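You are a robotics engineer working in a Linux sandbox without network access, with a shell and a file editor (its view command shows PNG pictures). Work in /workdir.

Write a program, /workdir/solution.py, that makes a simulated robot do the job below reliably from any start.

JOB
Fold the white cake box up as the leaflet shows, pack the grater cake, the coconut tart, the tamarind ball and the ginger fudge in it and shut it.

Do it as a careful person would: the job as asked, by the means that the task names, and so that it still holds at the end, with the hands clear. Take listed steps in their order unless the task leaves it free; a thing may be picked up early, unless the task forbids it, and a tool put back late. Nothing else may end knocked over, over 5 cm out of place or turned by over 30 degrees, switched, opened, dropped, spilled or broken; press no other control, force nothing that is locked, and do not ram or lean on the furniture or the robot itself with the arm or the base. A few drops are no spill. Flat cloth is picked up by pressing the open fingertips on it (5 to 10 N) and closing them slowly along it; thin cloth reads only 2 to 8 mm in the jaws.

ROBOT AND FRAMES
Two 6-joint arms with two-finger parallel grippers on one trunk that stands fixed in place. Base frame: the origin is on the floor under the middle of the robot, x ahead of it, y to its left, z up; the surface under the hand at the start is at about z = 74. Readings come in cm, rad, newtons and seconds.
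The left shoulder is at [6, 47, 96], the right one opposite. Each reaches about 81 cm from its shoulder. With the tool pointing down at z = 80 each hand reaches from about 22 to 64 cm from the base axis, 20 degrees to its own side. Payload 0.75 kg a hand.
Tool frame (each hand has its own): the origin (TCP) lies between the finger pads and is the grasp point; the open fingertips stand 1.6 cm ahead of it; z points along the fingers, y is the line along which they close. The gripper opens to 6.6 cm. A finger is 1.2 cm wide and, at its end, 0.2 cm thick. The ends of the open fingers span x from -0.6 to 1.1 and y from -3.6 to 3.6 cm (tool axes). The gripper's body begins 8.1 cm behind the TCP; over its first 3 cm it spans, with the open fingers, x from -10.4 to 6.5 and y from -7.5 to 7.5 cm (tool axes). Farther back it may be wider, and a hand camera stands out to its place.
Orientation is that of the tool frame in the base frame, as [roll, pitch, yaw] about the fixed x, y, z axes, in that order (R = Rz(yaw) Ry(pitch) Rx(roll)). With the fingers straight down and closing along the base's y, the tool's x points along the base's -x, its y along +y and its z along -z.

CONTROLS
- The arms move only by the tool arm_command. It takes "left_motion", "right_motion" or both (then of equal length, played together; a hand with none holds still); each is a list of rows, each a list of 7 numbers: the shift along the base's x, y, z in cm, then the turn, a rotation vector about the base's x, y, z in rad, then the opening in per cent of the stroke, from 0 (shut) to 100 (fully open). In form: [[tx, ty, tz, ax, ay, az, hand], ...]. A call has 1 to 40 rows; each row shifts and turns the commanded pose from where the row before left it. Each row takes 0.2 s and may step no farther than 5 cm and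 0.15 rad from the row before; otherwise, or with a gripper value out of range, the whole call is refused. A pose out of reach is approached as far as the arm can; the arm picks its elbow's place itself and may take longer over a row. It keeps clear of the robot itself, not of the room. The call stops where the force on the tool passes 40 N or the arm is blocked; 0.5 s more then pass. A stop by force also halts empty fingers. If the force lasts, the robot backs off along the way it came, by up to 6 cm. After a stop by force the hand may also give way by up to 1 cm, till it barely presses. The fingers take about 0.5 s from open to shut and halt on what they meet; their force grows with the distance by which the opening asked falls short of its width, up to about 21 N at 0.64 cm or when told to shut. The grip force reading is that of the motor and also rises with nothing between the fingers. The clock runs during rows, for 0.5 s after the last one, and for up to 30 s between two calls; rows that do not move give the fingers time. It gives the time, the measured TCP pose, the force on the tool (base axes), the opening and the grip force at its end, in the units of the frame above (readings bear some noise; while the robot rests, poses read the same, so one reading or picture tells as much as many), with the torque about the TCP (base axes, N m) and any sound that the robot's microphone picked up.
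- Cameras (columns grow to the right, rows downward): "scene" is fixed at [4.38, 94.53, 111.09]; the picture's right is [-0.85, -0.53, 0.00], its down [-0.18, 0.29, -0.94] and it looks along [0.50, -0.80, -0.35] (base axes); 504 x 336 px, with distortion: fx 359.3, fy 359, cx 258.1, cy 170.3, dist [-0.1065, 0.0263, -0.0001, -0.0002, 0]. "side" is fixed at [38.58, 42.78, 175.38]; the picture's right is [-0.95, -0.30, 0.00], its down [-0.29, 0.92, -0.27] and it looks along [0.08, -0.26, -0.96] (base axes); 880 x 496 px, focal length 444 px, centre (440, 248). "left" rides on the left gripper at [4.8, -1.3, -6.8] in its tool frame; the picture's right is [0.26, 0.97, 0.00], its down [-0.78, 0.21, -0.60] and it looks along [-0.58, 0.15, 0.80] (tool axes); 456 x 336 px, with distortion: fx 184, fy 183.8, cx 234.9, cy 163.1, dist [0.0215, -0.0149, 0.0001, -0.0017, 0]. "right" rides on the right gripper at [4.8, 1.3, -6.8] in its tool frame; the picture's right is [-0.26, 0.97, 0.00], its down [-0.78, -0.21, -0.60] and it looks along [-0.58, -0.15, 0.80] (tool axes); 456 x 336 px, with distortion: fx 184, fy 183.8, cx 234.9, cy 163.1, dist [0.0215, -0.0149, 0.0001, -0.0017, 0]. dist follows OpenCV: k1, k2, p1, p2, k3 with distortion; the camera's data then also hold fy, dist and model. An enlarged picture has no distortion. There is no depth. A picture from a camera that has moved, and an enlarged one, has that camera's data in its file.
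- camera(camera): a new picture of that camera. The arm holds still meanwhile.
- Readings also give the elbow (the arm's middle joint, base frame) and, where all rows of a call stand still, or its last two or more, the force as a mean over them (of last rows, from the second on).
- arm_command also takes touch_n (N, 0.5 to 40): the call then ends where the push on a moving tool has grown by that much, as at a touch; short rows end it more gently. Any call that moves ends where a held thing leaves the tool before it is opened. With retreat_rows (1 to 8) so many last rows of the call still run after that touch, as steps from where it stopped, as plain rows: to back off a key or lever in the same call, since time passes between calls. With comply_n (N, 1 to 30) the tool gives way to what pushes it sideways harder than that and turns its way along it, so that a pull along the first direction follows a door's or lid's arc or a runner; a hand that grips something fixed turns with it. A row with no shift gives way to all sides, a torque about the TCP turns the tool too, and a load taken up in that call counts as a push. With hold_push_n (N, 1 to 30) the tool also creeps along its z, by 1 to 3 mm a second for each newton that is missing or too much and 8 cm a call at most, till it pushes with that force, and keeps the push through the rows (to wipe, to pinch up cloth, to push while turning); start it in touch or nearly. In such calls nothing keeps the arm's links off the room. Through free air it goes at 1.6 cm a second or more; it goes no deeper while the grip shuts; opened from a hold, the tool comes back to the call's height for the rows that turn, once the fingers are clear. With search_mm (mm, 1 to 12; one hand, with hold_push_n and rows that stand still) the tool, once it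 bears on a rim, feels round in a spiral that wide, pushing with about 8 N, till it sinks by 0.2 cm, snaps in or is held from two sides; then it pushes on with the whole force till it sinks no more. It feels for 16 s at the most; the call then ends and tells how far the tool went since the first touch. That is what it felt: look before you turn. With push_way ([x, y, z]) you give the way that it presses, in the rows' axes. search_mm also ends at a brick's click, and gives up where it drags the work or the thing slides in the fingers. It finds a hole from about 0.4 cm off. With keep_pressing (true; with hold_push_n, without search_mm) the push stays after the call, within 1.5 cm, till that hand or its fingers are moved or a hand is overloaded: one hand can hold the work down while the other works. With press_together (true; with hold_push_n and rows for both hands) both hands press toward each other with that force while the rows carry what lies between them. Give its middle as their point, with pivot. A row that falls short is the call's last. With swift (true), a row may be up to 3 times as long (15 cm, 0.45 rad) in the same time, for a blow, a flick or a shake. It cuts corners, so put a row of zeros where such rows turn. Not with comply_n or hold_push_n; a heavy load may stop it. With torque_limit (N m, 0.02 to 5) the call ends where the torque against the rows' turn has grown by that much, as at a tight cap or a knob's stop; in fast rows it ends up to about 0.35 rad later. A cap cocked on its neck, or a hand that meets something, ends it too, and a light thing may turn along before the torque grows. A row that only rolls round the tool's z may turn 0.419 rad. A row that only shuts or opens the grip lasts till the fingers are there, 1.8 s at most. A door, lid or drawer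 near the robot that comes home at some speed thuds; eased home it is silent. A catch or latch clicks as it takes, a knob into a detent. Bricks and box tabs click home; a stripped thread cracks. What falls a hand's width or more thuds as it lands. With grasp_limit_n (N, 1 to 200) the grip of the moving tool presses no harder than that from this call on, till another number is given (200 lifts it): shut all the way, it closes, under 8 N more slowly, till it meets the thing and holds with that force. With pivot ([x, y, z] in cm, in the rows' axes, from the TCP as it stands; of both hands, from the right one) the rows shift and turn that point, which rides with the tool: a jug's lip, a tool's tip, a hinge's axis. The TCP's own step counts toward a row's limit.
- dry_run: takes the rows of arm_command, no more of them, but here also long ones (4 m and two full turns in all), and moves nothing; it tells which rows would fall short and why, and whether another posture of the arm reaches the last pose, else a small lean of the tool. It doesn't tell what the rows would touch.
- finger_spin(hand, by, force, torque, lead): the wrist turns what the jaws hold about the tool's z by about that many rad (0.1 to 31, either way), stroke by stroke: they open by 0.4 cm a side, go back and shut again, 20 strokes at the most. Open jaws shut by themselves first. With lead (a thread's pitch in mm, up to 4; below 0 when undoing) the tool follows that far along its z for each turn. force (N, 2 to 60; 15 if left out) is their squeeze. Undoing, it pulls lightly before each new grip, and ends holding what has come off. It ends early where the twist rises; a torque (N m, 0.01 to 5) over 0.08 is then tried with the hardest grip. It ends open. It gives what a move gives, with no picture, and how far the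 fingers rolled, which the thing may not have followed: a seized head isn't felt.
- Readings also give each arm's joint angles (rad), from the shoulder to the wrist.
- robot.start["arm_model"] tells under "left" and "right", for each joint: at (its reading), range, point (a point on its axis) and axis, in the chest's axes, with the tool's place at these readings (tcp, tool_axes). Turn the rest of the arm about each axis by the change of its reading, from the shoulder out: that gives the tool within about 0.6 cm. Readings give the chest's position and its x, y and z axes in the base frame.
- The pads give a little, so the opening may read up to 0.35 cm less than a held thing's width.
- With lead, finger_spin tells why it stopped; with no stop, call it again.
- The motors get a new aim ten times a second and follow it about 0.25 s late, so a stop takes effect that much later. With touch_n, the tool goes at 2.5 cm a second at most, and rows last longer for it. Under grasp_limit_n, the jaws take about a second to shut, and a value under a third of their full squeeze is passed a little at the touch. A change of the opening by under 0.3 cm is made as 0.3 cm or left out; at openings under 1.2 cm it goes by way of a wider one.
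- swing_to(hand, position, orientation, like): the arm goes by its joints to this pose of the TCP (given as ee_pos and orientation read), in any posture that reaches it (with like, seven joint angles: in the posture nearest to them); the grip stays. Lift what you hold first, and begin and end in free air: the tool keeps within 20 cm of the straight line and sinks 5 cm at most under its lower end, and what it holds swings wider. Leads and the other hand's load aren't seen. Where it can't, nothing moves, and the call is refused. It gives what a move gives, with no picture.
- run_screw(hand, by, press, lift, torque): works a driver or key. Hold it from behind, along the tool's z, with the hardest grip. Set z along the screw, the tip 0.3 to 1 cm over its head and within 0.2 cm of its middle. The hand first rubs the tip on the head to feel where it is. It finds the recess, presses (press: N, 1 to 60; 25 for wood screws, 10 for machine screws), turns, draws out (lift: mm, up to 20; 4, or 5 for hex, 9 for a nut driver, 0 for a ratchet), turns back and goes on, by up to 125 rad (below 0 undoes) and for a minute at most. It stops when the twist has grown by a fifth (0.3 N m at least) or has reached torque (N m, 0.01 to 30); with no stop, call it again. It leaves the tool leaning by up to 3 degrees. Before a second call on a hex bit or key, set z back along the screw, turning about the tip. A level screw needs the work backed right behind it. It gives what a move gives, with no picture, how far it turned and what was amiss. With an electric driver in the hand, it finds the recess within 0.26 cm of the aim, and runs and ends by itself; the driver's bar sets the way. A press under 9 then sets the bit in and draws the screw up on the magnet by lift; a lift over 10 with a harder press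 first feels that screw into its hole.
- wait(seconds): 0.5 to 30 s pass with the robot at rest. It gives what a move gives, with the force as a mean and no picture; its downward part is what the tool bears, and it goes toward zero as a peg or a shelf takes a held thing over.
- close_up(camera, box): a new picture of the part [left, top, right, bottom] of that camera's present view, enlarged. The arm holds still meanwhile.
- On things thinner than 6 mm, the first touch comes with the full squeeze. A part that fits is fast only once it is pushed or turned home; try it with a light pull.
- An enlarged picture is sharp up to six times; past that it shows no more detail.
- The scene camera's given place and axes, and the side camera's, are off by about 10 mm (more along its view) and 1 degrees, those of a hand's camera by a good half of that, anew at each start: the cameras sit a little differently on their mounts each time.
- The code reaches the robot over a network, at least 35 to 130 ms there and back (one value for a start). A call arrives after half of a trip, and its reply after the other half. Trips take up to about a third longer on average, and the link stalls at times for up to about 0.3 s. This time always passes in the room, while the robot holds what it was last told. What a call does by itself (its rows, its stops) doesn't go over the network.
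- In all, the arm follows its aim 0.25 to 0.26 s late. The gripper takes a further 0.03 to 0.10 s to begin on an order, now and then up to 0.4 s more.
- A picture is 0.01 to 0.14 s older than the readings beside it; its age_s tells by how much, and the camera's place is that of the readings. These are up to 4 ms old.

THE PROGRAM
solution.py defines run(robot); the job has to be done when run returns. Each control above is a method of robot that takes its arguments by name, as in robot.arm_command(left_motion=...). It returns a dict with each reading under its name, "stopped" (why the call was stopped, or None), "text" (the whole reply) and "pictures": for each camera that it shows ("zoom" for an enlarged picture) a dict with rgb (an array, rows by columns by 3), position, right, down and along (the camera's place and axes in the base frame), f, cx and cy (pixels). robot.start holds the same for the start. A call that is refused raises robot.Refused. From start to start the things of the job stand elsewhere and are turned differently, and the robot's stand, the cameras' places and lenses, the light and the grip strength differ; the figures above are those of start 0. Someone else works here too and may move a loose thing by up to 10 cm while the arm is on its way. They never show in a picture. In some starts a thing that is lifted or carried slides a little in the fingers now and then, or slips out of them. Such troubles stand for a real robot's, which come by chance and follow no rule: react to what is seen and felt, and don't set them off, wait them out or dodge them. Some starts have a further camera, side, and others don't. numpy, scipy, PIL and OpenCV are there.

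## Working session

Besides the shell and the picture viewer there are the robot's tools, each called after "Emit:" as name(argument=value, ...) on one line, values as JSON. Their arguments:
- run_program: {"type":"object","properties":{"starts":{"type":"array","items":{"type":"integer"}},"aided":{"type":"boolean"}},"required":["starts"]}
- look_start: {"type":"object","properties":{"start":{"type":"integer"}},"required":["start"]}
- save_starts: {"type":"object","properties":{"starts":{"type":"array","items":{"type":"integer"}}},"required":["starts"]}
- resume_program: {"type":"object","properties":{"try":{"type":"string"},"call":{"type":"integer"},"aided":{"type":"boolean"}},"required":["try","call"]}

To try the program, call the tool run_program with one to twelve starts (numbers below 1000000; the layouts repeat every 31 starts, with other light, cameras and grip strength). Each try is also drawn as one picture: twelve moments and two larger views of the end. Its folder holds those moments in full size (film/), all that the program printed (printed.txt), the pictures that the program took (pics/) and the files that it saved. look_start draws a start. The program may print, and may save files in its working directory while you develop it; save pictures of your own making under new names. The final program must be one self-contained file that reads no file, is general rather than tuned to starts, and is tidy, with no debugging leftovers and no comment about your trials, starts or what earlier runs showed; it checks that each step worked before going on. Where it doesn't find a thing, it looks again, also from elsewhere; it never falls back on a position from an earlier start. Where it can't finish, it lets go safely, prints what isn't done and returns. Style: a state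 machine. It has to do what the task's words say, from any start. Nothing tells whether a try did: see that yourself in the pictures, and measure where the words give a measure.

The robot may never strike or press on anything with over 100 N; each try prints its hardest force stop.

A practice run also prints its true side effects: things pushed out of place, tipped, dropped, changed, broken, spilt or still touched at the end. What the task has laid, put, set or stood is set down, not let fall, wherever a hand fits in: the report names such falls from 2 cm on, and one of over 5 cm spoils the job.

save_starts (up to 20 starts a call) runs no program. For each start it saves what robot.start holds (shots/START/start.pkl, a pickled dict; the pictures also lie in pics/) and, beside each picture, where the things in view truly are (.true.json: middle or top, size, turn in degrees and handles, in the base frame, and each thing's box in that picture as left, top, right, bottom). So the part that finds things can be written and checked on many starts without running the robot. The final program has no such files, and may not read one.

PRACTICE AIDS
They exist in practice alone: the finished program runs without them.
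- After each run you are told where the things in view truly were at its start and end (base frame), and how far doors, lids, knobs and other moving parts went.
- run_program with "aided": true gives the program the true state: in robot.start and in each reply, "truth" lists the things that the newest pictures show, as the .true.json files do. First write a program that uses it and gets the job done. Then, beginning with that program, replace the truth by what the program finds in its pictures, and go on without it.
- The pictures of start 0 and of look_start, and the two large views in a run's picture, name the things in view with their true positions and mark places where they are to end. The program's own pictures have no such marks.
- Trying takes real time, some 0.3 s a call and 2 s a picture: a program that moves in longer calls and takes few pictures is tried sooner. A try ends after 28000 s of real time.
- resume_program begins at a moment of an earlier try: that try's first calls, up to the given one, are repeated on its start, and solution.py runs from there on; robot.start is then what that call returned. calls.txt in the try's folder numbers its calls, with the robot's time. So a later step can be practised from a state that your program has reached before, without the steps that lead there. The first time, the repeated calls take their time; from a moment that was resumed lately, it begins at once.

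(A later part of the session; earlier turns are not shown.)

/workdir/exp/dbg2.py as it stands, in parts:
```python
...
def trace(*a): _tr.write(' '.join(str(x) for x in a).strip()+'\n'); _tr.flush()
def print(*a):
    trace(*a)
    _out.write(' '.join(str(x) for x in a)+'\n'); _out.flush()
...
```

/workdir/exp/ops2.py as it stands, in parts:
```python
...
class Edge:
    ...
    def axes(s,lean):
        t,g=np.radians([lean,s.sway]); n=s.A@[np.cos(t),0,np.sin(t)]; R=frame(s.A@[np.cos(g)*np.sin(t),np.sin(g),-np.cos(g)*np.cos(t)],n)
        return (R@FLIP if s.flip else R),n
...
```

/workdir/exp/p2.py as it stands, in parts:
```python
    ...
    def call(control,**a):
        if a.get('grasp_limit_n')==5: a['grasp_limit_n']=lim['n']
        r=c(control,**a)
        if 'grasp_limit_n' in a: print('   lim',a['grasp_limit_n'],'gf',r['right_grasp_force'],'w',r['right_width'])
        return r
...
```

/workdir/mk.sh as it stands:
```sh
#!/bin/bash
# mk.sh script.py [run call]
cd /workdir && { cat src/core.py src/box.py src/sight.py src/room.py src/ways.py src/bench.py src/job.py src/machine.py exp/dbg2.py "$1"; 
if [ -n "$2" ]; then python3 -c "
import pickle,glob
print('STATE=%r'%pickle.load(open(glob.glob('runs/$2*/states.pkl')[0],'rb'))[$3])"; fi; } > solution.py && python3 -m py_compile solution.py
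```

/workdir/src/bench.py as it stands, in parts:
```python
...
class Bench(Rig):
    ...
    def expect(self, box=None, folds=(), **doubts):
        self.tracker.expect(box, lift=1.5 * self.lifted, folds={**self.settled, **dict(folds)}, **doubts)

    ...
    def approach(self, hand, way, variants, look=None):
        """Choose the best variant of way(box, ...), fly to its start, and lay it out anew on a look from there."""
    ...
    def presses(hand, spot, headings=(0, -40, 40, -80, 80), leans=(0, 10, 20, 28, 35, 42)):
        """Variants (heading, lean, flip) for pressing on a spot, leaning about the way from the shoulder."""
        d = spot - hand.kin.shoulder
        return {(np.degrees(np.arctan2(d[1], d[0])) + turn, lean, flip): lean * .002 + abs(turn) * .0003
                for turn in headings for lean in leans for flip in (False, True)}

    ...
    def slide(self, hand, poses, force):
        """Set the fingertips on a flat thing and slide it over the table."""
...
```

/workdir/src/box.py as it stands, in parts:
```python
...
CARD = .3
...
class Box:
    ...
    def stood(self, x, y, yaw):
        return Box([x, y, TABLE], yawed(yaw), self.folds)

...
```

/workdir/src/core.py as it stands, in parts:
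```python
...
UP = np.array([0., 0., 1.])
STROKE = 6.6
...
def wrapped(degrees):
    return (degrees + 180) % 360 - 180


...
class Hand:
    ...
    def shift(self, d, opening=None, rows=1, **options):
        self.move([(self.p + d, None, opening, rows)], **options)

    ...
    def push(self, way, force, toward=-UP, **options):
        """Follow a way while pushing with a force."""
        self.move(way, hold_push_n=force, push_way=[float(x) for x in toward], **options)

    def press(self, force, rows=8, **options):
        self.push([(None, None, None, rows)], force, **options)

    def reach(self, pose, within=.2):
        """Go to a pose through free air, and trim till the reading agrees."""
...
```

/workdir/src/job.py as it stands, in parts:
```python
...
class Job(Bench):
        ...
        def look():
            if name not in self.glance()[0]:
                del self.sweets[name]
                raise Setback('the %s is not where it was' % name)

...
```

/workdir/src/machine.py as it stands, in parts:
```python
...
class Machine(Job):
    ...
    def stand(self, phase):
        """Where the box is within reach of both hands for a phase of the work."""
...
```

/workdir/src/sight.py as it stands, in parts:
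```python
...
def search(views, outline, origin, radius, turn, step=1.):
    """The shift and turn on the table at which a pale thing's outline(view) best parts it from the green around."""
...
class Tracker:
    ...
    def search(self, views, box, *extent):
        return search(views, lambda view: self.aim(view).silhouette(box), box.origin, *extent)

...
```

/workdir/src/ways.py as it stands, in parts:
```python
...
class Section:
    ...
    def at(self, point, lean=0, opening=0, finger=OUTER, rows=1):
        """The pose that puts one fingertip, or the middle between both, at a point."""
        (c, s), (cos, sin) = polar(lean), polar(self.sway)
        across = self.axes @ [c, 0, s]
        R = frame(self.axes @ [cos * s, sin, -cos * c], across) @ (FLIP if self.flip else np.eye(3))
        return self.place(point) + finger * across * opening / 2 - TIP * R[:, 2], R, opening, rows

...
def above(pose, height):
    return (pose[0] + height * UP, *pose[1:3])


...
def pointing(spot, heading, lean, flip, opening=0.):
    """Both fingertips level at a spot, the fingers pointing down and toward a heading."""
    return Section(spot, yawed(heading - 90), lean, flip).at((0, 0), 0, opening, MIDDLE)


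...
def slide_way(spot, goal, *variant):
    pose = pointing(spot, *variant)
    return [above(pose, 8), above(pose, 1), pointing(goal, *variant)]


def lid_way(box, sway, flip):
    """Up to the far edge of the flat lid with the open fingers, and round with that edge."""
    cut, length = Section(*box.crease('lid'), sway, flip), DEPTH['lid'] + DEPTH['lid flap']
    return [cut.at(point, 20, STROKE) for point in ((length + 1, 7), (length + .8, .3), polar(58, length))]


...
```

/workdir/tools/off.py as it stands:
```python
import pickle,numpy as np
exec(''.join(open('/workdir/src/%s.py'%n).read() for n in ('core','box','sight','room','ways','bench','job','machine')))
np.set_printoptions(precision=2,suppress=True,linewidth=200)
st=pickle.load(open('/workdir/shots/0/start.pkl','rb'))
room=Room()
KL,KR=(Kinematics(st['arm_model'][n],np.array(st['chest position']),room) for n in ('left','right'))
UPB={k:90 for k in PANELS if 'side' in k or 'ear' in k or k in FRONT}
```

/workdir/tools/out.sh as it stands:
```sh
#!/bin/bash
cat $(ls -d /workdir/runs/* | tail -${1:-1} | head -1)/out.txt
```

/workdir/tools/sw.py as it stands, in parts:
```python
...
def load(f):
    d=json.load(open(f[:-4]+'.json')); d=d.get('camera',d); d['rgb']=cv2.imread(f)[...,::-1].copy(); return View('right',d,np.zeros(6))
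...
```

Emit:
resume_program(try="181_start18", call=661, aided=true)

```text
start 18: the program ran to its end; ended at 1060 s after 42 calls; force stops 0; side effects: sweet tray was pushed out of place; ginger fudge was let fall 4 cm into its place; picture: runs/186_start18/film.png
truly, at the start (base frame, cm): white cake box middle [52.9, 35.3, 74.1], turned -8.0 degrees; grater cake middle [52.9, 2.2, 75.5], turned -160.0 degrees; white cake box inside top [53.0, 35.5, 74.3], turned -8.0 degrees; coconut tart middle [45.2, 0.1, 75.4], turned -164.0 degrees; tamarind ball middle [55.2, -5.9, 75.7], turned -164.0 degrees; ginger fudge middle [47.5, -8.0, 75.4], turned -84.0 degrees; white cake box left side middle [42.4, 36.8, 74.1], turned to 0.0 degrees (shut 90.0, open 0.0); white cake box left front ear middle [40.9, 25.7, 74.1], turned to -0.0 degrees (shut 90.0, open 0.0); white cake box left back ear middle [44.0, 47.8, 74.1], turned to 0.0 degrees (shut 90.0, open 0.0); white cake box front wall middle [51.4, 24.3, 74.1], turned to -0.0 degrees (shut 90.0, open 0.0); white cake box back wall middle [54.5, 46.3, 74.1], turned to -0.0 degrees (shut 90.0, open 0.0); cooling tray middle [50.2, -2.9, 74.6], turned -164.0 degrees; white cake box wall top middle [51.0, 21.5, 74.1], turned to -0.0 degrees (shut 90.0, open 0.0); white cake box inner wall middle [50.6, 18.8, 74.1], turned to 0.0 degrees (shut 90.0, open 0.0); white cake box left lid wing middle [46.6, 58.5, 74.1], turned to 0.0 degrees (shut 90.0, open 0.0); white cake box right side middle [63.5, 33.8, 74.1], turned to 0.0 degrees (shut 90.0, open 0.0)
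truly, at the end (base frame, cm): white cake box middle [40.7, 18.8, 74.1], turned -10.0 degrees; grater cake middle [44.4, 19.6, 75.4], turned -102.0 degrees; white cake box inside top [40.7, 18.9, 74.3], turned -10.0 degrees; coconut tart middle [37.2, 16.4, 75.3], turned -135.0 degrees; tamarind ball middle [43.6, 15.6, 75.6], turned -134.0 degrees; ginger fudge middle [38.4, 22.2, 75.3], turned -10.0 degrees; white cake box back wall middle [42.3, 27.4, 76.6], turned to 87.6 degrees (shut 90.0, open 0.0); white cake box right back ear middle [47.5, 26.0, 76.6], turned to 89.4 degrees (shut 90.0, open 0.0); white cake box left back ear middle [36.9, 27.9, 76.6], turned to 89.5 degrees (shut 90.0, open 0.0); white cake box lid middle [40.8, 19.4, 78.7], turned to 94.7 degrees (shut 90.0, open 0.0); white cake box right lid wing middle [47.9, 17.9, 76.8], turned to 102.1 degrees (shut 90.0, open 0.0); white cake box left lid wing middle [33.6, 20.5, 76.8], turned to 102.1 degrees (shut 90.0, open 0.0); white cake box right side middle [48.7, 17.3, 76.6], turned to 89.8 degrees (shut 90.0, open 0.0); white cake box left side middle [32.6, 20.2, 76.6], turned to 89.6 degrees (shut 90.0, open 0.0); white cake box wall top middle [39.1, 10.5, 79.1], turned to 88.9 degrees (shut 90.0, open 0.0); white cake box lid flap middle [39.3, 11.4, 76.4], turned to 85.0 degrees (shut 90.0, open 0.0)
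truly, parts that move: white cake box left side turns from 90 (shut) to 0 (open) degrees: 0 at the start, 0 to 89.6 on the way, 89.6 at the end; white cake box left front ear turns from 90 (shut) to 0 (open) degrees: -0 at the start, -0 to -0 on the way, -0 at the end; white cake box left back ear turns from 90 (shut) to 0 (open) degrees: 0 at the start, 0 to 90.1 on the way, 89.5 at the end; white cake box front wall turns from 90 (shut) to 0 (open) degrees: -0 at the start, -0 to 90.2 on the way, 89.4 at the end; white cake box back wall turns from 90 (shut) to 0 (open) degrees: -0 at the start, -0 to 90.5 on the way, 87.6 at the end; white cake box wall top turns from 90 (shut) to 0 (open) degrees: -0 at the start, -0 to 90.4 on the way, 88.9 at the end; white cake box inner wall turns from 90 (shut) to 0 (open) degrees: 0 at the start, 0 to 90.3 on the way, 90.3 at the end; white cake box left lid wing turns from 90 (shut) to 0 (open) degrees: 0 at the start, 0 to 102.7 on the way, 102.1 at the end
```

```bash
cd /workdir; tools/out.sh | tail -n 11 | cut -c1-130
```

```text
      l [0, 0] m0.43
   684 0.80 1.3s (40.0 18.0 -11) d[-0.7  0.2  0. ] -0 bwall=93/90 lid=24/28
   689 0.75 2.2s (40.1 17.9 -11) d[-0.7  0.1  0.1] -0 lid=61/60
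      690 8r r w2.97 (-1.4 -13.6 11.8) (1.5 -13.6 11.8) F -2 -1 -6
      691 16r r w2.97 (-1.5 -6.5 10.0) (1.5 -6.5 10.0) F -5 -16 4
      692 14r r w2.97 (-1.5 -7.5 6.0) (1.5 -7.5 6.0) F 4 7 -5
      693 4r r w2.97 (-1.5 -11.9 8.8) (1.5 -11.9 8.8) F 5 12 -6
   698 0.82 0.8s (40.2 18.5 -11) d[-0.6  0.1  0. ] -0 lid=94/95 flap=97/85
      700 19r r w6.60 (3.8 -39.4 21.1) (2.3 -32.9 21.1) F 7 8 -1
   703 0.90 3.7s (40.1 18.9 -11) d[-0.6  0.1  0.1] -1 inner=93/?
END 703
```

```bash
cd /workdir; cat tools/k2.py | head -20; python3 - <<'E'
import json,glob
o=[]
for s in range(40):
    T={}
    for f in glob.glob('shots/%d/pics/*.true.json'%s):
        d=json.load(open(f)); d=d if isinstance(d,list) else d.get('things',d)
        for t in d: T[t['name']]=t
    b=T['white cake box']; o.append('%d:(%.0f,%.0f,%.0f)'%(s,*b['centre'][:2],b['yaw']))
print(*o)
E
grep -v "^      " runs/177_start5/out.txt | cut -c1-100 | sed -n 8,50p | grep -v place_blank | awk '{printf "%s %s %s %s | ", $1,$4,$5,$6}'
```

```text
exec(open('/workdir/tools/off.py').read())
import time
rooms=pickle.load(open('/workdir/view/rooms.pkl','rb'))
class M(Machine):
    box=None
    def __init__(s,r):
        room.foot,room.facing,room.corner=r['foot'],r['facing'],r['corner']; s.room=room
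        s.box=Box([40,20,74],np.eye(3)); s.tray=(np.r_[np.array(r['tray'])[:2],74],r['tray_yaw']); s.home=None
        s.right=type('H',(),{'kin':KR})
import sys
for k in sorted(rooms):
    m=M(rooms[k]); f=lambda b:'%.0f,%.0f,%.0f'%(*b.origin[:2],b.yaw)
    g=m.tray_goal()
    print(k,'e%d,%d L%d'%(*room.corner,room.leaflet_at(22)),*[f(m.stand(p)) for p in ('flat','front','right lid wing','left lid wing','packing','shutting')],'tray %.0f,%.0f,%.0f'%(*m.tray[0][:2],m.tray[1]),'' if g is None else '->%.0f,%.0f'%tuple(g[:2]))
0:(41,20,17) 1:(51,27,15) 2:(38,21,-33) 3:(52,31,-27) 4:(48,30,-20) 5:(54,34,160) 6:(40,28,16) 7:(52,26,1) 8:(42,31,4) 9:(47,28,-4) 10:(48,29,35) 11:(52,42,10) 12:(50,24,-4) 13:(54,34,2) 14:(56,34,9) 15:(45,21,-8) 16:(52,32,-10) 17:(40,37,-8) 18:(53,35,-8) 19:(54,26,-25) 20:(46,30,-17) 21:(48,34,-22) 22:(52,23,17) 23:(39,32,-6) 24:(40,27,-22) 25:(37,28,-19) 26:(38,24,-13) 27:(48,33,6) 28:(46,29,-19) 29:(51,35,-6) 30:(41,26,-13) 31:(41,20,17) 32:(51,27,15) 33:(38,21,-33) 34:(52,31,-27) 35:(48,30,-20) 36:(54,34,160) 37:(40,28,16) 38:(52,26,1) 39:(42,31,4)
51 (50.9 41.5 150) | 55 (50.9 41.5 150) | 64 (47.7 49.8 140) | 68 (47.6 49.9 140) | 78 (51.5 42.0 126) | 82 (51.5 42.0 126) | 92 (54.9 34.8 132) | 96 (54.9 34.9 132) | 105 (55.0 26.3 134) | 109 (55.0 26.3 134) | 119 (54.7 15.4 131) | 124 (54.7 15.4 131) | 135 (51.1 16.3 125) | 140 (51.1 16.3 125) | 150 (52.9 25.6 112) | 154 (52.9 25.7 112) | 163 (54.2 34.0 98) | 167 (54.2 34.0 98) | 178 (54.5 23.1 82) | 182 (54.5 23.1 82) | 191 (53.6 31.9 68) | 195 (53.6 31.8 68) | 206 (47.9 22.1 53) | 210 (47.9 22.1 53) | 219 (44.2 13.1 40) | 223 (44.2 13.1 40) | 233 (36.2 20.5 39) | ! n: row 29 | ! n: row 2 | 
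```

View /workdir/runs/177_start5/film.png

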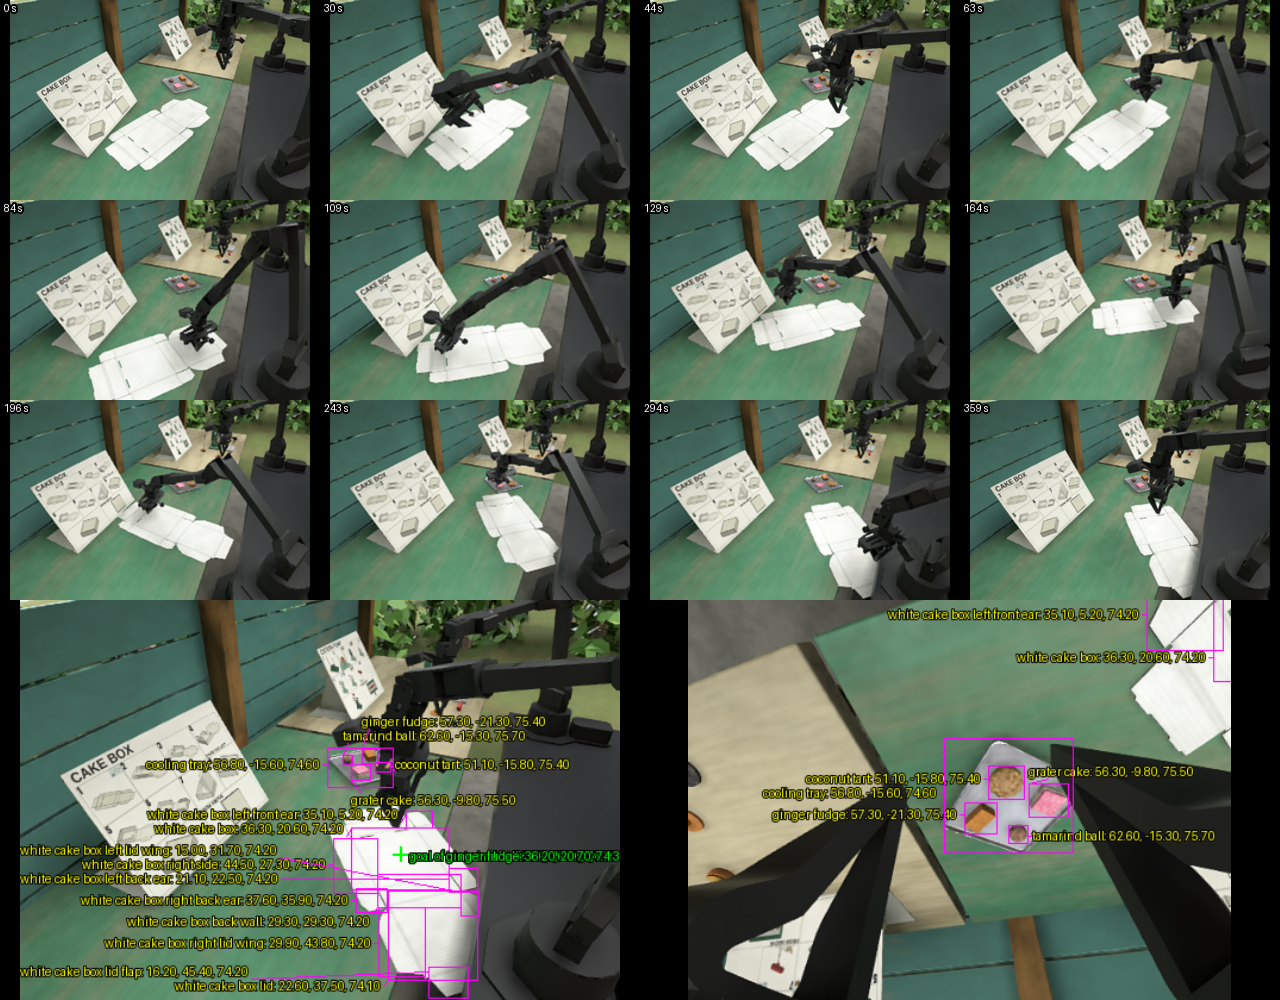

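```bash
cd /workdir; python3 - <<'E'
p='src/ways.py'; s=open(p).read()
s=s.replace('''def lid_way(''','''def steer_way(box, goal, y, heading, lean, flip):
    """Both open fingertips on the flat blank, and on with it to a new stand."""
    turn = wrapped(goal.yaw - box.yaw)
    spots = np.linspace(box.at(0, y, CARD), goal.at(0, y, CARD), 4)
    poses = [pointing(spot, heading + turn * (k / 3 - .5), lean, flip, STROKE) for k, spot in enumerate(spots)]
    return [above(poses[0], 8), above(poses[0], 1)] + poses[1:]


def lid_way(''')
open(p,'w').write(s)
E
cat > exp/k5.py <<'E'
def steer(self,goal,y,force):
    left=self.left
    def way(box,*v): return steer_way(box,goal,y,*v)
    poses,_=self.approach(left,way,self.presses(left,self.box.at(0,y)))
    left.reach(poses[1],.4); left.press(force,8)
    left.push([(np.r_[p[:2],left.p[2]],R,None,8) for p,R,*_ in poses[2:]],force)
    left.shift(9*UP)
    self.expect(goal,slide=1.5,turn=10); print('goal',goal.origin,goal.yaw); self.look()
def script(j):
    j.verbose='l'
    for (x,y,yaw),f in (((48,25,115),6),((46,22,70),10),((42,26,25),4)):
        b=j.box.stood(0,0,yaw); m=b.at(0,6.7)
        steer(j,j.box.stood(x-m[0],y-m[1],yaw),6.7,f)
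E
./mk.sh exp/k5.py 177_start5 38; python3 - <<'E'
import pickle
r=pickle.load(open('/workdir/view/rooms.pkl','rb'))
print(r[5])
import numpy as np
print([ (k,int(v['corner'][0]),int(v['foot'][0]),int(v['foot'][1])) for k,v in r.items()])
E
```

```text
{'foot': array([71.3, 33.9, 74. ]), 'facing': array([[ 0.99888987, -0.04710645,  0.        ],
       [ 0.04710645,  0.99888987,  0.        ],
       [ 0.        ,  0.        ,  1.        ]]), 'corner': array([ 30., -32.]), 'T': {'box': {'name': 'white cake box', 'centre': [53.5, 33.5, 74.1], 'size': [16.3, 17.3, 0.3], 'yaw': 160.0, 'tilt': 0, 'foot_top_z': [74.0, 74.3]}, 'grater cake': {'name': 'grater cake', 'centre': [57.3, -8.4, 75.5], 'size': [4.2, 4.2, 2.2], 'yaw': -126.0, 'tilt': 0, 'foot_top_z': [74.4, 76.6]}, 'box inside': {'name': 'white cake box inside', 'top': [53.5, 33.3, 74.3], 'size': [13.6, 13.6], 'yaw': 160.0}, 'coconut tart': {'name': 'coconut tart', 'centre': [52.2, -14.6, 75.4], 'size': [5.1, 5.1, 2.1], 'yaw': -130.0, 'tilt': 0, 'foot_top_z': [74.4, 76.5]}, 'tamarind ball': {'name': 'tamarind ball', 'centre': [63.7, -13.8, 75.7], 'size': [3.3, 3.3, 2.6], 'yaw': -130.0, 'tilt': 0, 'foot_top_z': [74.4, 77.0]}, 'ginger fudge': {'name': 'ginger fudge', 'centre': [58.6, -20.0, 75.4], 'size': [5.0, 3.0, 2.0], 'yaw': -50.0, 'tilt': 0, 'foot_top_z': [74.4, 76.4], 'box': [476, 139, 480, 148]}, 'cracked valve': {'name': 'cracked valve', 'centre': [37.0, -63.0, 75.0], 'size': [5.6, 5.6, 2.1], 'yaw': -90.0, 'tilt': 0, 'foot_top_z': [74.0, 76.1], 'box': [253, 59, 288, 96]}, 'new valve': {'name': 'new valve', 'centre': [45.0, -72.0, 75.0], 'size': [5.6, 5.6, 2.1], 'yaw': -90.0, 'tilt': 0, 'foot_top_z': [74.0, 76.1], 'box': [216, 119, 245, 146]}, 'box right lid wing': {'name': 'white cake box right lid wing', 'centre':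 [37.0, 16.0, 74.1], 'handles': [[35.3, 15.5, 74.1]], 'moves': 'turns', 'axis': [0.34, 0.94, 0.0], 'pivot': [38.9, 15.7, 74.1], 'now': 0.0, 'shut_open': [90.0, 0.0]}, 'box right back ear': {'name': 'white cake box right back ear', 'centre': [39.8, 26.7, 74.1], 'handles': [[39.5, 24.6, 74.1]], 'moves': 'turns', 'axis': [-0.94, 0.34, 0.0], 'pivot': [40.7, 29.3, 74.1], 'now': 0.0, 'shut_open': [90.0, 0.0]}, 'box lid': {'name': 'white cake box lid', 'centre': [46.1, 13.1, 74.1], 'moves': 'turns', 'axis': [-0.94, 0.34, 0.0], 'pivot': [48.9, 20.7, 74.1], 'now': 0.0, 'shut_open': [90.0, 0.0]}, 'box lid flap': {'name': 'white cake box lid flap', 'centre': [42.7, 3.5, 74.1], 'handles': [[42.2, 2.3, 74.1]], 'moves': 'turns', 'axis': [-0.94, 0.34, 0.0], 'pivot': [43.4, 5.4, 74.1], 'now': 0.0, 'shut_open': [90.0, 0.0]}, 'pump piston': {'name': 'pump piston', 'centre': [60.0, -80.0, 81.9], 'size': [4.6, 4.6, 15.9], 'yaw': -90.0, 'tilt': 0, 'foot_top_z': [74.0, 89.9], 'box': [204, 188, 223, 258]}, 'box back wall': {'name': 'white cake box back wall', 'centre': [49.7, 23.0, 74.1], 'moves': 'turns', 'axis': [-0.94, 0.34, 0.0], 'pivot': [50.6, 25.3, 74.1], 'now': -0.0, 'shut_open': [90.0, 0.0]}, 'pump head plate': {'name': 'pump head plate', 'centre': [38.0, -97.0, 74.6], 'size': [15.0, 5.8, 1.2], 'yaw': -90.0, 'tilt': 0, 'foot_top_z': [74.0, 75.2], 'box': [47, 105, 139, 152]}, 'box right side': {'name': 'white cake box right side', 'centre': [43.5, 37.1, 74.1], 'moves': 'turns', 'axis': [0.34, 0.94, 0.0], 'pivot': [45.9, 36.3, 74.1], 'now': 0.0, 'shut_open': [90.0, 0.0]}}, 'tray': array([ 57.97864362, -13.92048053,  74.        ]), 'tray_yaw': np.float64(49.5), 'sweets': {'ginger fudge': (np.float64(0.9513513513513514), array([ 59.22800211, -20.15801617,  74.4       ]), 128), 'grater cake':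 (np.float64(0.9516666666666667), array([57.92928512, -8.75895645, 74.4       ]), 144), 'coconut tart': (np.float64(0.918552036199095), array([ 52.85032109, -14.88459054,  74.4       ]), 0), 'tamarind ball': (np.float64(0.7931034482758621), array([ 64.31484581, -14.15637053,  74.4       ]), 0)}}
[(0, 23, 63, 35), (1, 30, 74, 15), (2, 21, 63, 35), (3, 30, 71, 38), (4, 28, 69, 23), (5, 30, 71, 33), (6, 27, 73, 21), (7, 34, 68, 25), (8, 29, 68, 33), (9, 28, 65, 47), (10, 25, 71, 20), (11, 30, 72, 28), (12, 30, 70, 21), (13, 31, 73, 35), (14, 30, 72, 37), (15, 29, 70, 28), (16, 30, 71, 36), (17, 22, 59, 42), (18, 34, 74, 27), (19, 30, 77, 30), (20, 26, 64, 30), (21, 30, 71, 38), (22, 32, 72, 33), (23, 24, 65, 24), (24, 21, 62, 40), (25, 24, 68, 32), (26, 20, 60, 29), (27, 30, 65, 40), (28, 30, 69, 27), (29, 28, 73, 19), (30, 20, 64, 35)]
```

Emit:
resume_program(try="177_start5", call=38, aided=true)

```text
start 5: the program ran to its end; ended at 76 s after 13 calls; force stops 0; side effects: none; picture: runs/187_start5/film.png
truly, at the start (base frame, cm): white cake box middle [53.5, 33.5, 74.1], turned 160.0 degrees; grater cake middle [57.3, -8.4, 75.5], turned -126.0 degrees; white cake box inside top [53.5, 33.3, 74.3], turned 160.0 degrees; coconut tart middle [52.2, -14.6, 75.4], turned -130.0 degrees; tamarind ball middle [63.7, -13.8, 75.7], turned -130.0 degrees; ginger fudge middle [58.6, -20.0, 75.4], turned -50.0 degrees; cracked valve middle [37.0, -63.0, 75.0], turned -90.0 degrees; new valve middle [45.0, -72.0, 75.0], turned -90.0 degrees; white cake box right lid wing middle [37.0, 16.0, 74.1], turned to 0.0 degrees (shut 90.0, open 0.0); white cake box right back ear middle [39.8, 26.7, 74.1], turned to 0.0 degrees (shut 90.0, open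 0.0); white cake box lid middle [46.1, 13.1, 74.1], turned to 0.0 degrees (shut 90.0, open 0.0); white cake box lid flap middle [42.7, 3.5, 74.1], turned to 0.0 degrees (shut 90.0, open 0.0); pump piston middle [60.0, -80.0, 81.9], turned -90.0 degrees; white cake box back wall middle [49.7, 23.0, 74.1], turned to -0.0 degrees (shut 90.0, open 0.0); pump head plate middle [38.0, -97.0, 74.6], turned -90.0 degrees; white cake box right side middle [43.5, 37.1, 74.1], turned to 0.0 degrees (shut 90.0, open 0.0)
truly, at the end (base frame, cm): white cake box middle [53.4, 31.6, 74.1], turned 158.0 degrees; grater cake middle [56.0, -9.3, 75.5], turned -126.0 degrees; white cake box inside top [53.4, 31.4, 74.3], turned 158.0 degrees; coconut tart middle [50.8, -15.5, 75.4], turned -130.0 degrees; tamarind ball middle [62.4, -14.7, 75.7], turned -130.0 degrees; ginger fudge middle [57.3, -20.8, 75.4], turned -50.0 degrees; white cake box back wall middle [49.2, 21.3, 74.2], turned to 0.0 degrees (shut 90.0, open 0.0); white cake box right back ear middle [39.4, 25.4, 74.2], turned to 0.1 degrees (shut 90.0, open 0.0); white cake box right side middle [43.6, 35.6, 74.2], turned to 0.2 degrees (shut 90.0, open 0.0); white cake box left back ear middle [59.0, 17.3, 74.2], turned to 0.2 degrees (shut 90.0, open 0.0); white cake box lid middle [45.2, 11.5, 74.2], turned to -0.0 degrees (shut 90.0, open 0.0); white cake box right lid wing middle [36.2, 14.8, 74.2], turned to 0.0 degrees (shut 90.0, open 0.0); white cake box left side middle [63.2, 27.6, 74.2], turned to 0.2 degrees (shut 90.0, open 0.0); white cake box left lid wing middle [54.0, 7.5, 74.2], turned to 0.0 degrees (shut 90.0, open 0.0); white cake box front wall middle [57.6, 41.9, 74.2], turned to 0.0 degrees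 (shut 90.0, open 0.0); white cake box right front ear middle [47.9, 46.0, 74.2], turned to -0.0 degrees (shut 90.0, open 0.0)
truly, parts that move: white cake box right lid wing turns from 90 (shut) to 0 (open) degrees: 0 at the start, 0 to 0 on the way, 0 at the end; white cake box right back ear turns from 90 (shut) to 0 (open) degrees: 0 at the start, 0 to 0.1 on the way, 0.1 at the end; white cake box lid turns from 90 (shut) to 0 (open) degrees: 0 at the start, 0 to 0 on the way, -0 at the end; white cake box lid flap turns from 90 (shut) to 0 (open) degrees: 0 at the start, 0 to 0 on the way, 0 at the end; white cake box back wall turns from 90 (shut) to 0 (open) degrees: -0 at the start, -0 to -0 on the way, 0 at the end; white cake box right side turns from 90 (shut) to 0 (open) degrees: 0 at the start, 0 to 0.2 on the way, 0.2 at the end; white cake box left lid wing turns from 90 (shut) to 0 (open) degrees: 0 at the start, 0 to 0 on the way, 0 at the end; white cake box left back ear turns from 90 (shut) to 0 (open) degrees: 0 at the start, 0 to 0.2 on the way, 0.2 at the end
```

```bash
cd /workdir; tools/out.sh | cut -c1-130
```

```text
      39 10r l w6.59 (-0.4 9.6 7.4) (1.7 3.3 7.5) F 12 -2 1
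   42 0.98 0.2s (53.6 33.4 160) d[ 0.1 -0.1  0. ] 0
      43 2r l w6.59 (-1.3 9.9 8.5) (0.8 3.7 8.5) F 5 -1 -3
      l [-24, 0, 1] m0.47
      44 4r l w6.59 (-0.6 9.9 1.1) (1.6 3.7 1.1) F -2 1 4
      45 2r l w6.59 (-1.3 9.8 1.2) (0.8 3.5 1.2) F 12 -2 2
      46 8rP l w6.55 (-1.4 9.7 0.3) (0.7 3.5 0.3) F 12 -1 11
      47 24rP l w6.59 (3.0 11.7 0.3) (0.3 5.8 0.3) F -7 -5 10
      48 5r l w6.59 (4.1 12.7 7.4) (1.2 6.8 7.3) F 0 0 -5
goal [54.07 27.83 74.  ] 115.0
   51 0.20 0.6s (54.1 27.8 115) d[ 0.7 -3.8  0.1] -43
EXC 51 ^^^^^^^^^^^^^^^^^^^^^^
  File "solution.py", line 2056, in steer
    self.expect(goal,slide=1.5,turn=10); print('goal',goal.origin,goal.yaw); self.look()
                                                                             ~~~~~~~~~^^
  File "solution.py", line 2010, in look
    try: return Job.look(s,*hands,**o)
                ~~~~~~~~^^^^^^^^^^^^^^
  File "solution.py", line 1127, in look
    raise Setback('the box is not where it was')
<run_path>.Setback: the box is not where it was

END 51
```

```bash
cd /workdir; cat > exp/k5.py <<'E'
def steer(self,goal,y,force):
    left=self.left
    def way(box,*v): return steer_way(box,goal,y,*v)
    poses,_=self.approach(left,way,self.presses(left,self.box.at(0,y)))
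    left.reach(poses[1],.4); left.press(force,8)
    left.push([(np.r_[p[:2],left.p[2]],R,None,8) for p,R,*_ in poses[2:]],force)
    left.shift(9*UP)
    self.call('camera',camera='side'); T=self.T['box']
    print('goal',goal.origin,goal.yaw,'true',T['centre'],T['yaw']); self.expect(self.box.stood(*T['centre'][:2],T['yaw']),slide=1.5,turn=4);  self.look()
def script(j):
    for (x,y,yaw),f in (((42,26,160),6),((42,24,135),6),((44,22,110),12),((44,22,135),3)):
        b=j.box.stood(0,0,yaw); m=b.at(0,6.7)
        steer(j,j.box.stood(x-m[0],y-m[1],yaw),6.7,f)
E
./mk.sh exp/k5.py 177_start5 38
```

```text
(no output)
```

Emit:
resume_program(try="177_start5", call=38, aided=true)

```text
start 5: the program ran to its end; ended at 118 s after 53 calls; force stops 0; side effects: none; picture: runs/188_start5/film.png
truly, at the start (base frame, cm): white cake box middle [53.5, 33.5, 74.1], turned 160.0 degrees; grater cake middle [57.3, -8.4, 75.5], turned -126.0 degrees; white cake box inside top [53.5, 33.3, 74.3], turned 160.0 degrees; coconut tart middle [52.2, -14.6, 75.4], turned -130.0 degrees; tamarind ball middle [63.7, -13.8, 75.7], turned -130.0 degrees; ginger fudge middle [58.6, -20.0, 75.4], turned -50.0 degrees; cracked valve middle [37.0, -63.0, 75.0], turned -90.0 degrees; new valve middle [45.0, -72.0, 75.0], turned -90.0 degrees; white cake box right lid wing middle [37.0, 16.0, 74.1], turned to 0.0 degrees (shut 90.0, open 0.0); white cake box right back ear middle [39.8, 26.7, 74.1], turned to 0.0 degrees (shut 90.0, open 0.0); white cake box lid middle [46.1, 13.1, 74.1], turned to 0.0 degrees (shut 90.0, open 0.0); white cake box lid flap middle [42.7, 3.5, 74.1], turned to 0.0 degrees (shut 90.0, open 0.0); pump piston middle [60.0, -80.0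, 81.9], turned -90.0 degrees; white cake box back wall middle [49.7, 23.0, 74.1], turned to -0.0 degrees (shut 90.0, open 0.0); pump head plate middle [38.0, -97.0, 74.6], turned -90.0 degrees; white cake box right side middle [43.5, 37.1, 74.1], turned to 0.0 degrees (shut 90.0, open 0.0)
truly, at the end (base frame, cm): white cake box middle [48.8, 27.1, 74.1], turned 156.0 degrees; grater cake middle [56.0, -9.3, 75.5], turned -126.0 degrees; white cake box inside top [48.7, 26.9, 74.3], turned 156.0 degrees; coconut tart middle [50.8, -15.5, 75.4], turned -130.0 degrees; tamarind ball middle [62.4, -14.7, 75.7], turned -130.0 degrees; ginger fudge middle [57.3, -20.8, 75.4], turned -50.0 degrees; white cake box back wall middle [44.3, 16.9, 74.2], turned to 0.0 degrees (shut 90.0, open 0.0); white cake box right back ear middle [34.6, 21.2, 74.2], turned to 0.2 degrees (shut 90.0, open 0.0); white cake box right side middle [39.1, 31.4, 74.2], turned to 0.2 degrees (shut 90.0, open 0.0); white cake box left back ear middle [54.0, 12.7, 74.2], turned to 0.2 degrees (shut 90.0, open 0.0); white cake box left side middle [58.5, 22.8, 74.2], turned to 0.3 degrees (shut 90.0, open 0.0); white cake box lid middle [40.1, 7.2, 74.2], turned to -0.0 degrees (shut 90.0, open 0.0); white cake box right lid wing middle [31.1, 10.8, 74.2], turned to 0.2 degrees (shut 90.0, open 0.0); white cake box front wall middle [53.3, 37.3, 74.2], turned to 0.0 degrees (shut 90.0, open 0.0); white cake box left lid wing middle [48.7, 3.0, 74.2], turned to 0.0 degrees (shut 90.0, open 0.0); white cake box right front ear middle [43.6, 41.6, 74.2], turned to -0.0 degrees (shut 90.0, open 0.0)
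truly, parts that move: white cake box right lid wing turns from 90 (shut) to 0 (open) degrees: 0 at the start, 0 to 0.2 on the way, 0.2 at the end; white cake box right back ear turns from 90 (shut) to 0 (open) degrees: 0 at the start, 0 to 0.2 on the way, 0.2 at the end; white cake box lid turns from 90 (shut) to 0 (open) degrees: 0 at the start, -0.1 to 0 on the way, -0 at the end; white cake box lid flap turns from 90 (shut) to 0 (open) degrees: 0 at the start, 0 to 0 on the way, 0 at the end; white cake box back wall turns from 90 (shut) to 0 (open) degrees: -0 at the start, -0 to 0.1 on the way, 0 at the end; white cake box right side turns from 90 (shut) to 0 (open) degrees: 0 at the start, 0 to 0.2 on the way, 0.2 at the end; white cake box right front ear turns from 90 (shut) to 0 (open) degrees: -0 at the start, -0 to -0 on the way, -0 at the end; white cake box front wall turns from 90 (shut) to 0 (open) degrees: -0 at the start, -0 to 0.4 on the way, 0 at the end
```

```bash
cd /workdir; tools/out.sh | grep "goal\|EXC\| l \[" | cut -c1-130
```

```text
      l [-24, 0, 1] m0.47
goal [44.29 32.3  74.  ] 160.0 true [45.4, 32.6, 74.1] 163.0
      l [-29, 0, 1] m0.62
goal [46.74 28.74 74.  ] 135.0 true [45.9, 30.3, 74.1] 161.0
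      l [-32, 0, 1] m0.55
goal [50.3  24.29 74.  ] 110.0 true [49.3, 27.3, 74.1] 157.0
      l [-33, 0, 1] m0.50
goal [48.74 26.74 74.  ] 135.0 true [48.8, 27.1, 74.1] 156.0
```

```bash
cd /workdir; python3 - <<'E'
p='src/ways.py'; s=open(p).read()
a=s.index('def steer_way'); b=s.index('def lid_way'); s=s[:a]+s[b:]
open(p,'w').write(s)
E
cat > tools/k4.py <<'E'
import glob,re,numpy as np
D=[]
for r in glob.glob('/workdir/runs/1[78]*'):
    try: L=open(r+'/trace.txt').read().split('\n')
    except: continue
    for i,l in enumerate(L):
        if re.match(r'\d+ place_blank',l):
            seg=[]
            for k in L[i+1:]:
                if re.match(r'\d+ \w+ .*t\d+$|END',k): break
                seg.append(k)
            looks=[re.search(r's \((\S+) (\S+) (\S+)\)',k) for k in seg]; looks=[[float(x) for x in m.groups()] for m in looks if m]
            P=[re.search(r'rP l w\S+ \((\S+) (\S+) ',k) for k in seg]; P=[[float(x) for x in m.groups()] for m in P if m]
            if len(looks)==2 and len(P)>1: D.append((np.array(P[0]),np.array(P[-1]),(looks[1][2]-looks[0][2]+180)%360-180))
def turn(p,g,K):
    c=np.array([0,6.7]); d=np.linalg.norm(c-p); Lg=(K+d*d)/d; t=p+(c-p)/d*Lg; a0=t-p
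    for q in np.linspace(p,g,20): t=q+(t-q)/np.linalg.norm(t-q)*Lg
    a=t-g; return np.degrees(np.arctan2(a0[0]*a[1]-a0[1]*a[0],a0@a))
for name,sel in (('front',lambda p:p[1]<-14),('flap',lambda p:p[1]>28),('inner',lambda p:-14<p[1]<28)):
    S=[d for d in D if sel(d[0])]
    print(name,len(S),[(K,round(float(np.sqrt(np.mean([(turn(p,g,K)-t)**2 for p,g,t in S]))),1)) for K in (230,400,600,900,1300,2000,4000)])
E
python3 tools/k4.py
cat > exp/k5.py <<'E'
def draw(self,pt,d,force):
    left=self.left; goal=self.box.at(*pt)+np.r_[d,0]; b=self.box
    def way(box,*v): return slide_way(box.at(*pt,CARD),goal+CARD*UP,*v)
    poses,_=self.approach(left,way,self.presses(left,self.box.at(*pt)))
    self.slide(left,poses,force)
    self.call('camera',camera='side'); T=self.T['box']; n=self.box.stood(*T['centre'][:2],T['yaw'])
    print('goal',pt,(b.axes.T@np.r_[d,0])[:2].round(1),force,'turn %.0f'%wrapped(n.yaw-b.yaw),'slip',(n.at(*pt)-goal)[:2].round(1)); self.expect(n,slide=1.5,turn=4);  self.look()
def script(j):
    for pt,d,f in (((10.6,11.1),(-4,15),5),((-10.6,11.1),(-5,-14),5),((10.6,11.1),(8,12),2),((10.6,-11.3),(6,-13),5),((-10.6,-11.3),(-8,-12),2)):
        draw(j,pt,d,f)
E
./mk.sh exp/k5.py 177_start5 38
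```

```text
front 29 [(230, 5.0), (400, 2.9), (600, 1.4), (900, 1.4), (1300, 2.7), (2000, 4.2), (4000, 5.9)]
flap 23 [(230, 9.8), (400, 5.4), (600, 2.0), (900, 2.7), (1300, 5.7), (2000, 8.9), (4000, 12.6)]
inner 12 [(230, 17.9), (400, 11.6), (600, 8.2), (900, 6.6), (1300, 6.7), (2000, 7.6), (4000, 9.1)]
```

Emit:
resume_program(try="177_start5", call=38, aided=true)

```text
start 5: the program ran to its end; ended at 128 s after 72 calls; force stops 0; side effects: none; picture: runs/189_start5/film.png
truly, at the start (base frame, cm): white cake box middle [53.5, 33.5, 74.1], turned 160.0 degrees; grater cake middle [57.3, -8.4, 75.5], turned -126.0 degrees; white cake box inside top [53.5, 33.3, 74.3], turned 160.0 degrees; coconut tart middle [52.2, -14.6, 75.4], turned -130.0 degrees; tamarind ball middle [63.7, -13.8, 75.7], turned -130.0 degrees; ginger fudge middle [58.6, -20.0, 75.4], turned -50.0 degrees; cracked valve middle [37.0, -63.0, 75.0], turned -90.0 degrees; new valve middle [45.0, -72.0, 75.0], turned -90.0 degrees; white cake box right lid wing middle [37.0, 16.0, 74.1], turned to 0.0 degrees (shut 90.0, open 0.0); white cake box right back ear middle [39.8, 26.7, 74.1], turned to 0.0 degrees (shut 90.0, open 0.0); white cake box lid middle [46.1, 13.1, 74.1], turned to 0.0 degrees (shut 90.0, open 0.0); white cake box lid flap middle [42.7, 3.5, 74.1], turned to 0.0 degrees (shut 90.0, open 0.0); pump piston middle [60.0, -80.0, 81.9], turned -90.0 degrees; white cake box back wall middle [49.7, 23.0, 74.1], turned to -0.0 degrees (shut 90.0, open 0.0); pump head plate middle [38.0, -97.0, 74.6], turned -90.0 degrees; white cake box right side middle [43.5, 37.1, 74.1], turned to 0.0 degrees (shut 90.0, open 0.0)
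truly, at the end (base frame, cm): white cake box middle [50.0, 23.2, 74.2], turned 88.0 degrees; grater cake middle [56.0, -9.3, 75.5], turned -126.0 degrees; white cake box inside top [49.8, 23.2, 74.3], turned 88.0 degrees; coconut tart middle [50.8, -15.5, 75.4], turned -130.0 degrees; tamarind ball middle [62.4, -14.7, 75.7], turned -130.0 degrees; ginger fudge middle [57.3, -20.8, 75.4], turned -50.0 degrees; white cake box left front ear middle [61.0, 12.3, 74.2], turned to 0.4 degrees (shut 90.0, open 0.0); white cake box left side middle [49.7, 12.6, 74.2], turned to -0.2 degrees (shut 90.0, open 0.0); white cake box front wall middle [61.1, 22.9, 74.2], turned to 0.0 degrees (shut 90.0, open 0.0); white cake box wall top middle [63.9, 22.8, 74.2], turned to 0.2 degrees (shut 90.0, open 0.0); white cake box inner wall middle [66.7, 22.7, 74.2], turned to 0.1 degrees (shut 90.0, open 0.0); white cake box left back ear middle [38.7, 12.9, 74.2], turned to 0.1 degrees (shut 90.0, open 0.0); white cake box back wall middle [38.9, 23.5, 74.2], turned to -0.0 degrees (shut 90.0, open 0.0); cooling tray middle [56.6, -15.1, 74.6], turned -130.0 degrees; white cake box right front ear middle [61.5, 33.5, 74.2], turned to 0.1 degrees (shut 90.0, open 0.0); white cake box right side middle [50.3, 33.8, 74.2], turned to 0.1 degrees (shut 90.0, open 0.0)
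truly, parts that move: white cake box right lid wing turns from 90 (shut) to 0 (open) degrees: 0 at the start, 0 to 0 on the way, 0 at the end; white cake box right back ear turns from 90 (shut) to 0 (open) degrees: 0 at the start, 0 to 0.3 on the way, 0.3 at the end; white cake box lid turns from 90 (shut) to 0 (open) degrees: 0 at the start, 0 to 0.1 on the way, 0 at the end; white cake box lid flap turns from 90 (shut) to 0 (open) degrees: 0 at the start, 0 to 0 on the way, 0 at the end; white cake box back wall turns from 90 (shut) to 0 (open) degrees: -0 at the start, -0.1 to -0 on the way, -0 at the end; white cake box right side turns from 90 (shut) to 0 (open) degrees: 0 at the start, -0.1 to 0.1 on the way, 0.1 at the end; white cake box right front ear turns from 90 (shut) to 0 (open) degrees: -0 at the start, -0 to 0.1 on the way, 0.1 at the end; white cake box front wall turns from 90 (shut) to 0 (open) degrees: -0 at the start, -0 to 0.3 on the way, 0 at the end
```

```bash
cd /workdir; tools/out.sh | grep "goal\|EXC\|Setb" | cut -c1-130
```

```text
goal (10.6, 11.1) [  8.9 -12.7] 5 turn -14 slip [ 0.4 -1.2]
goal (-10.6, 11.1) [-3.8 14.4] 5 turn -10 slip [1.5 2.3]
goal (10.6, 11.1) [  2.5 -14.2] 2 turn -6 slip [-5.5 -6.7]
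goal (10.6, -11.3) [-13.8   3.7] 5 turn -23 slip [-0.7  3.7]
goal (-10.6, -11.3) [-9.2 11.1] 2 turn -19 slip [2.7 3.4]
```

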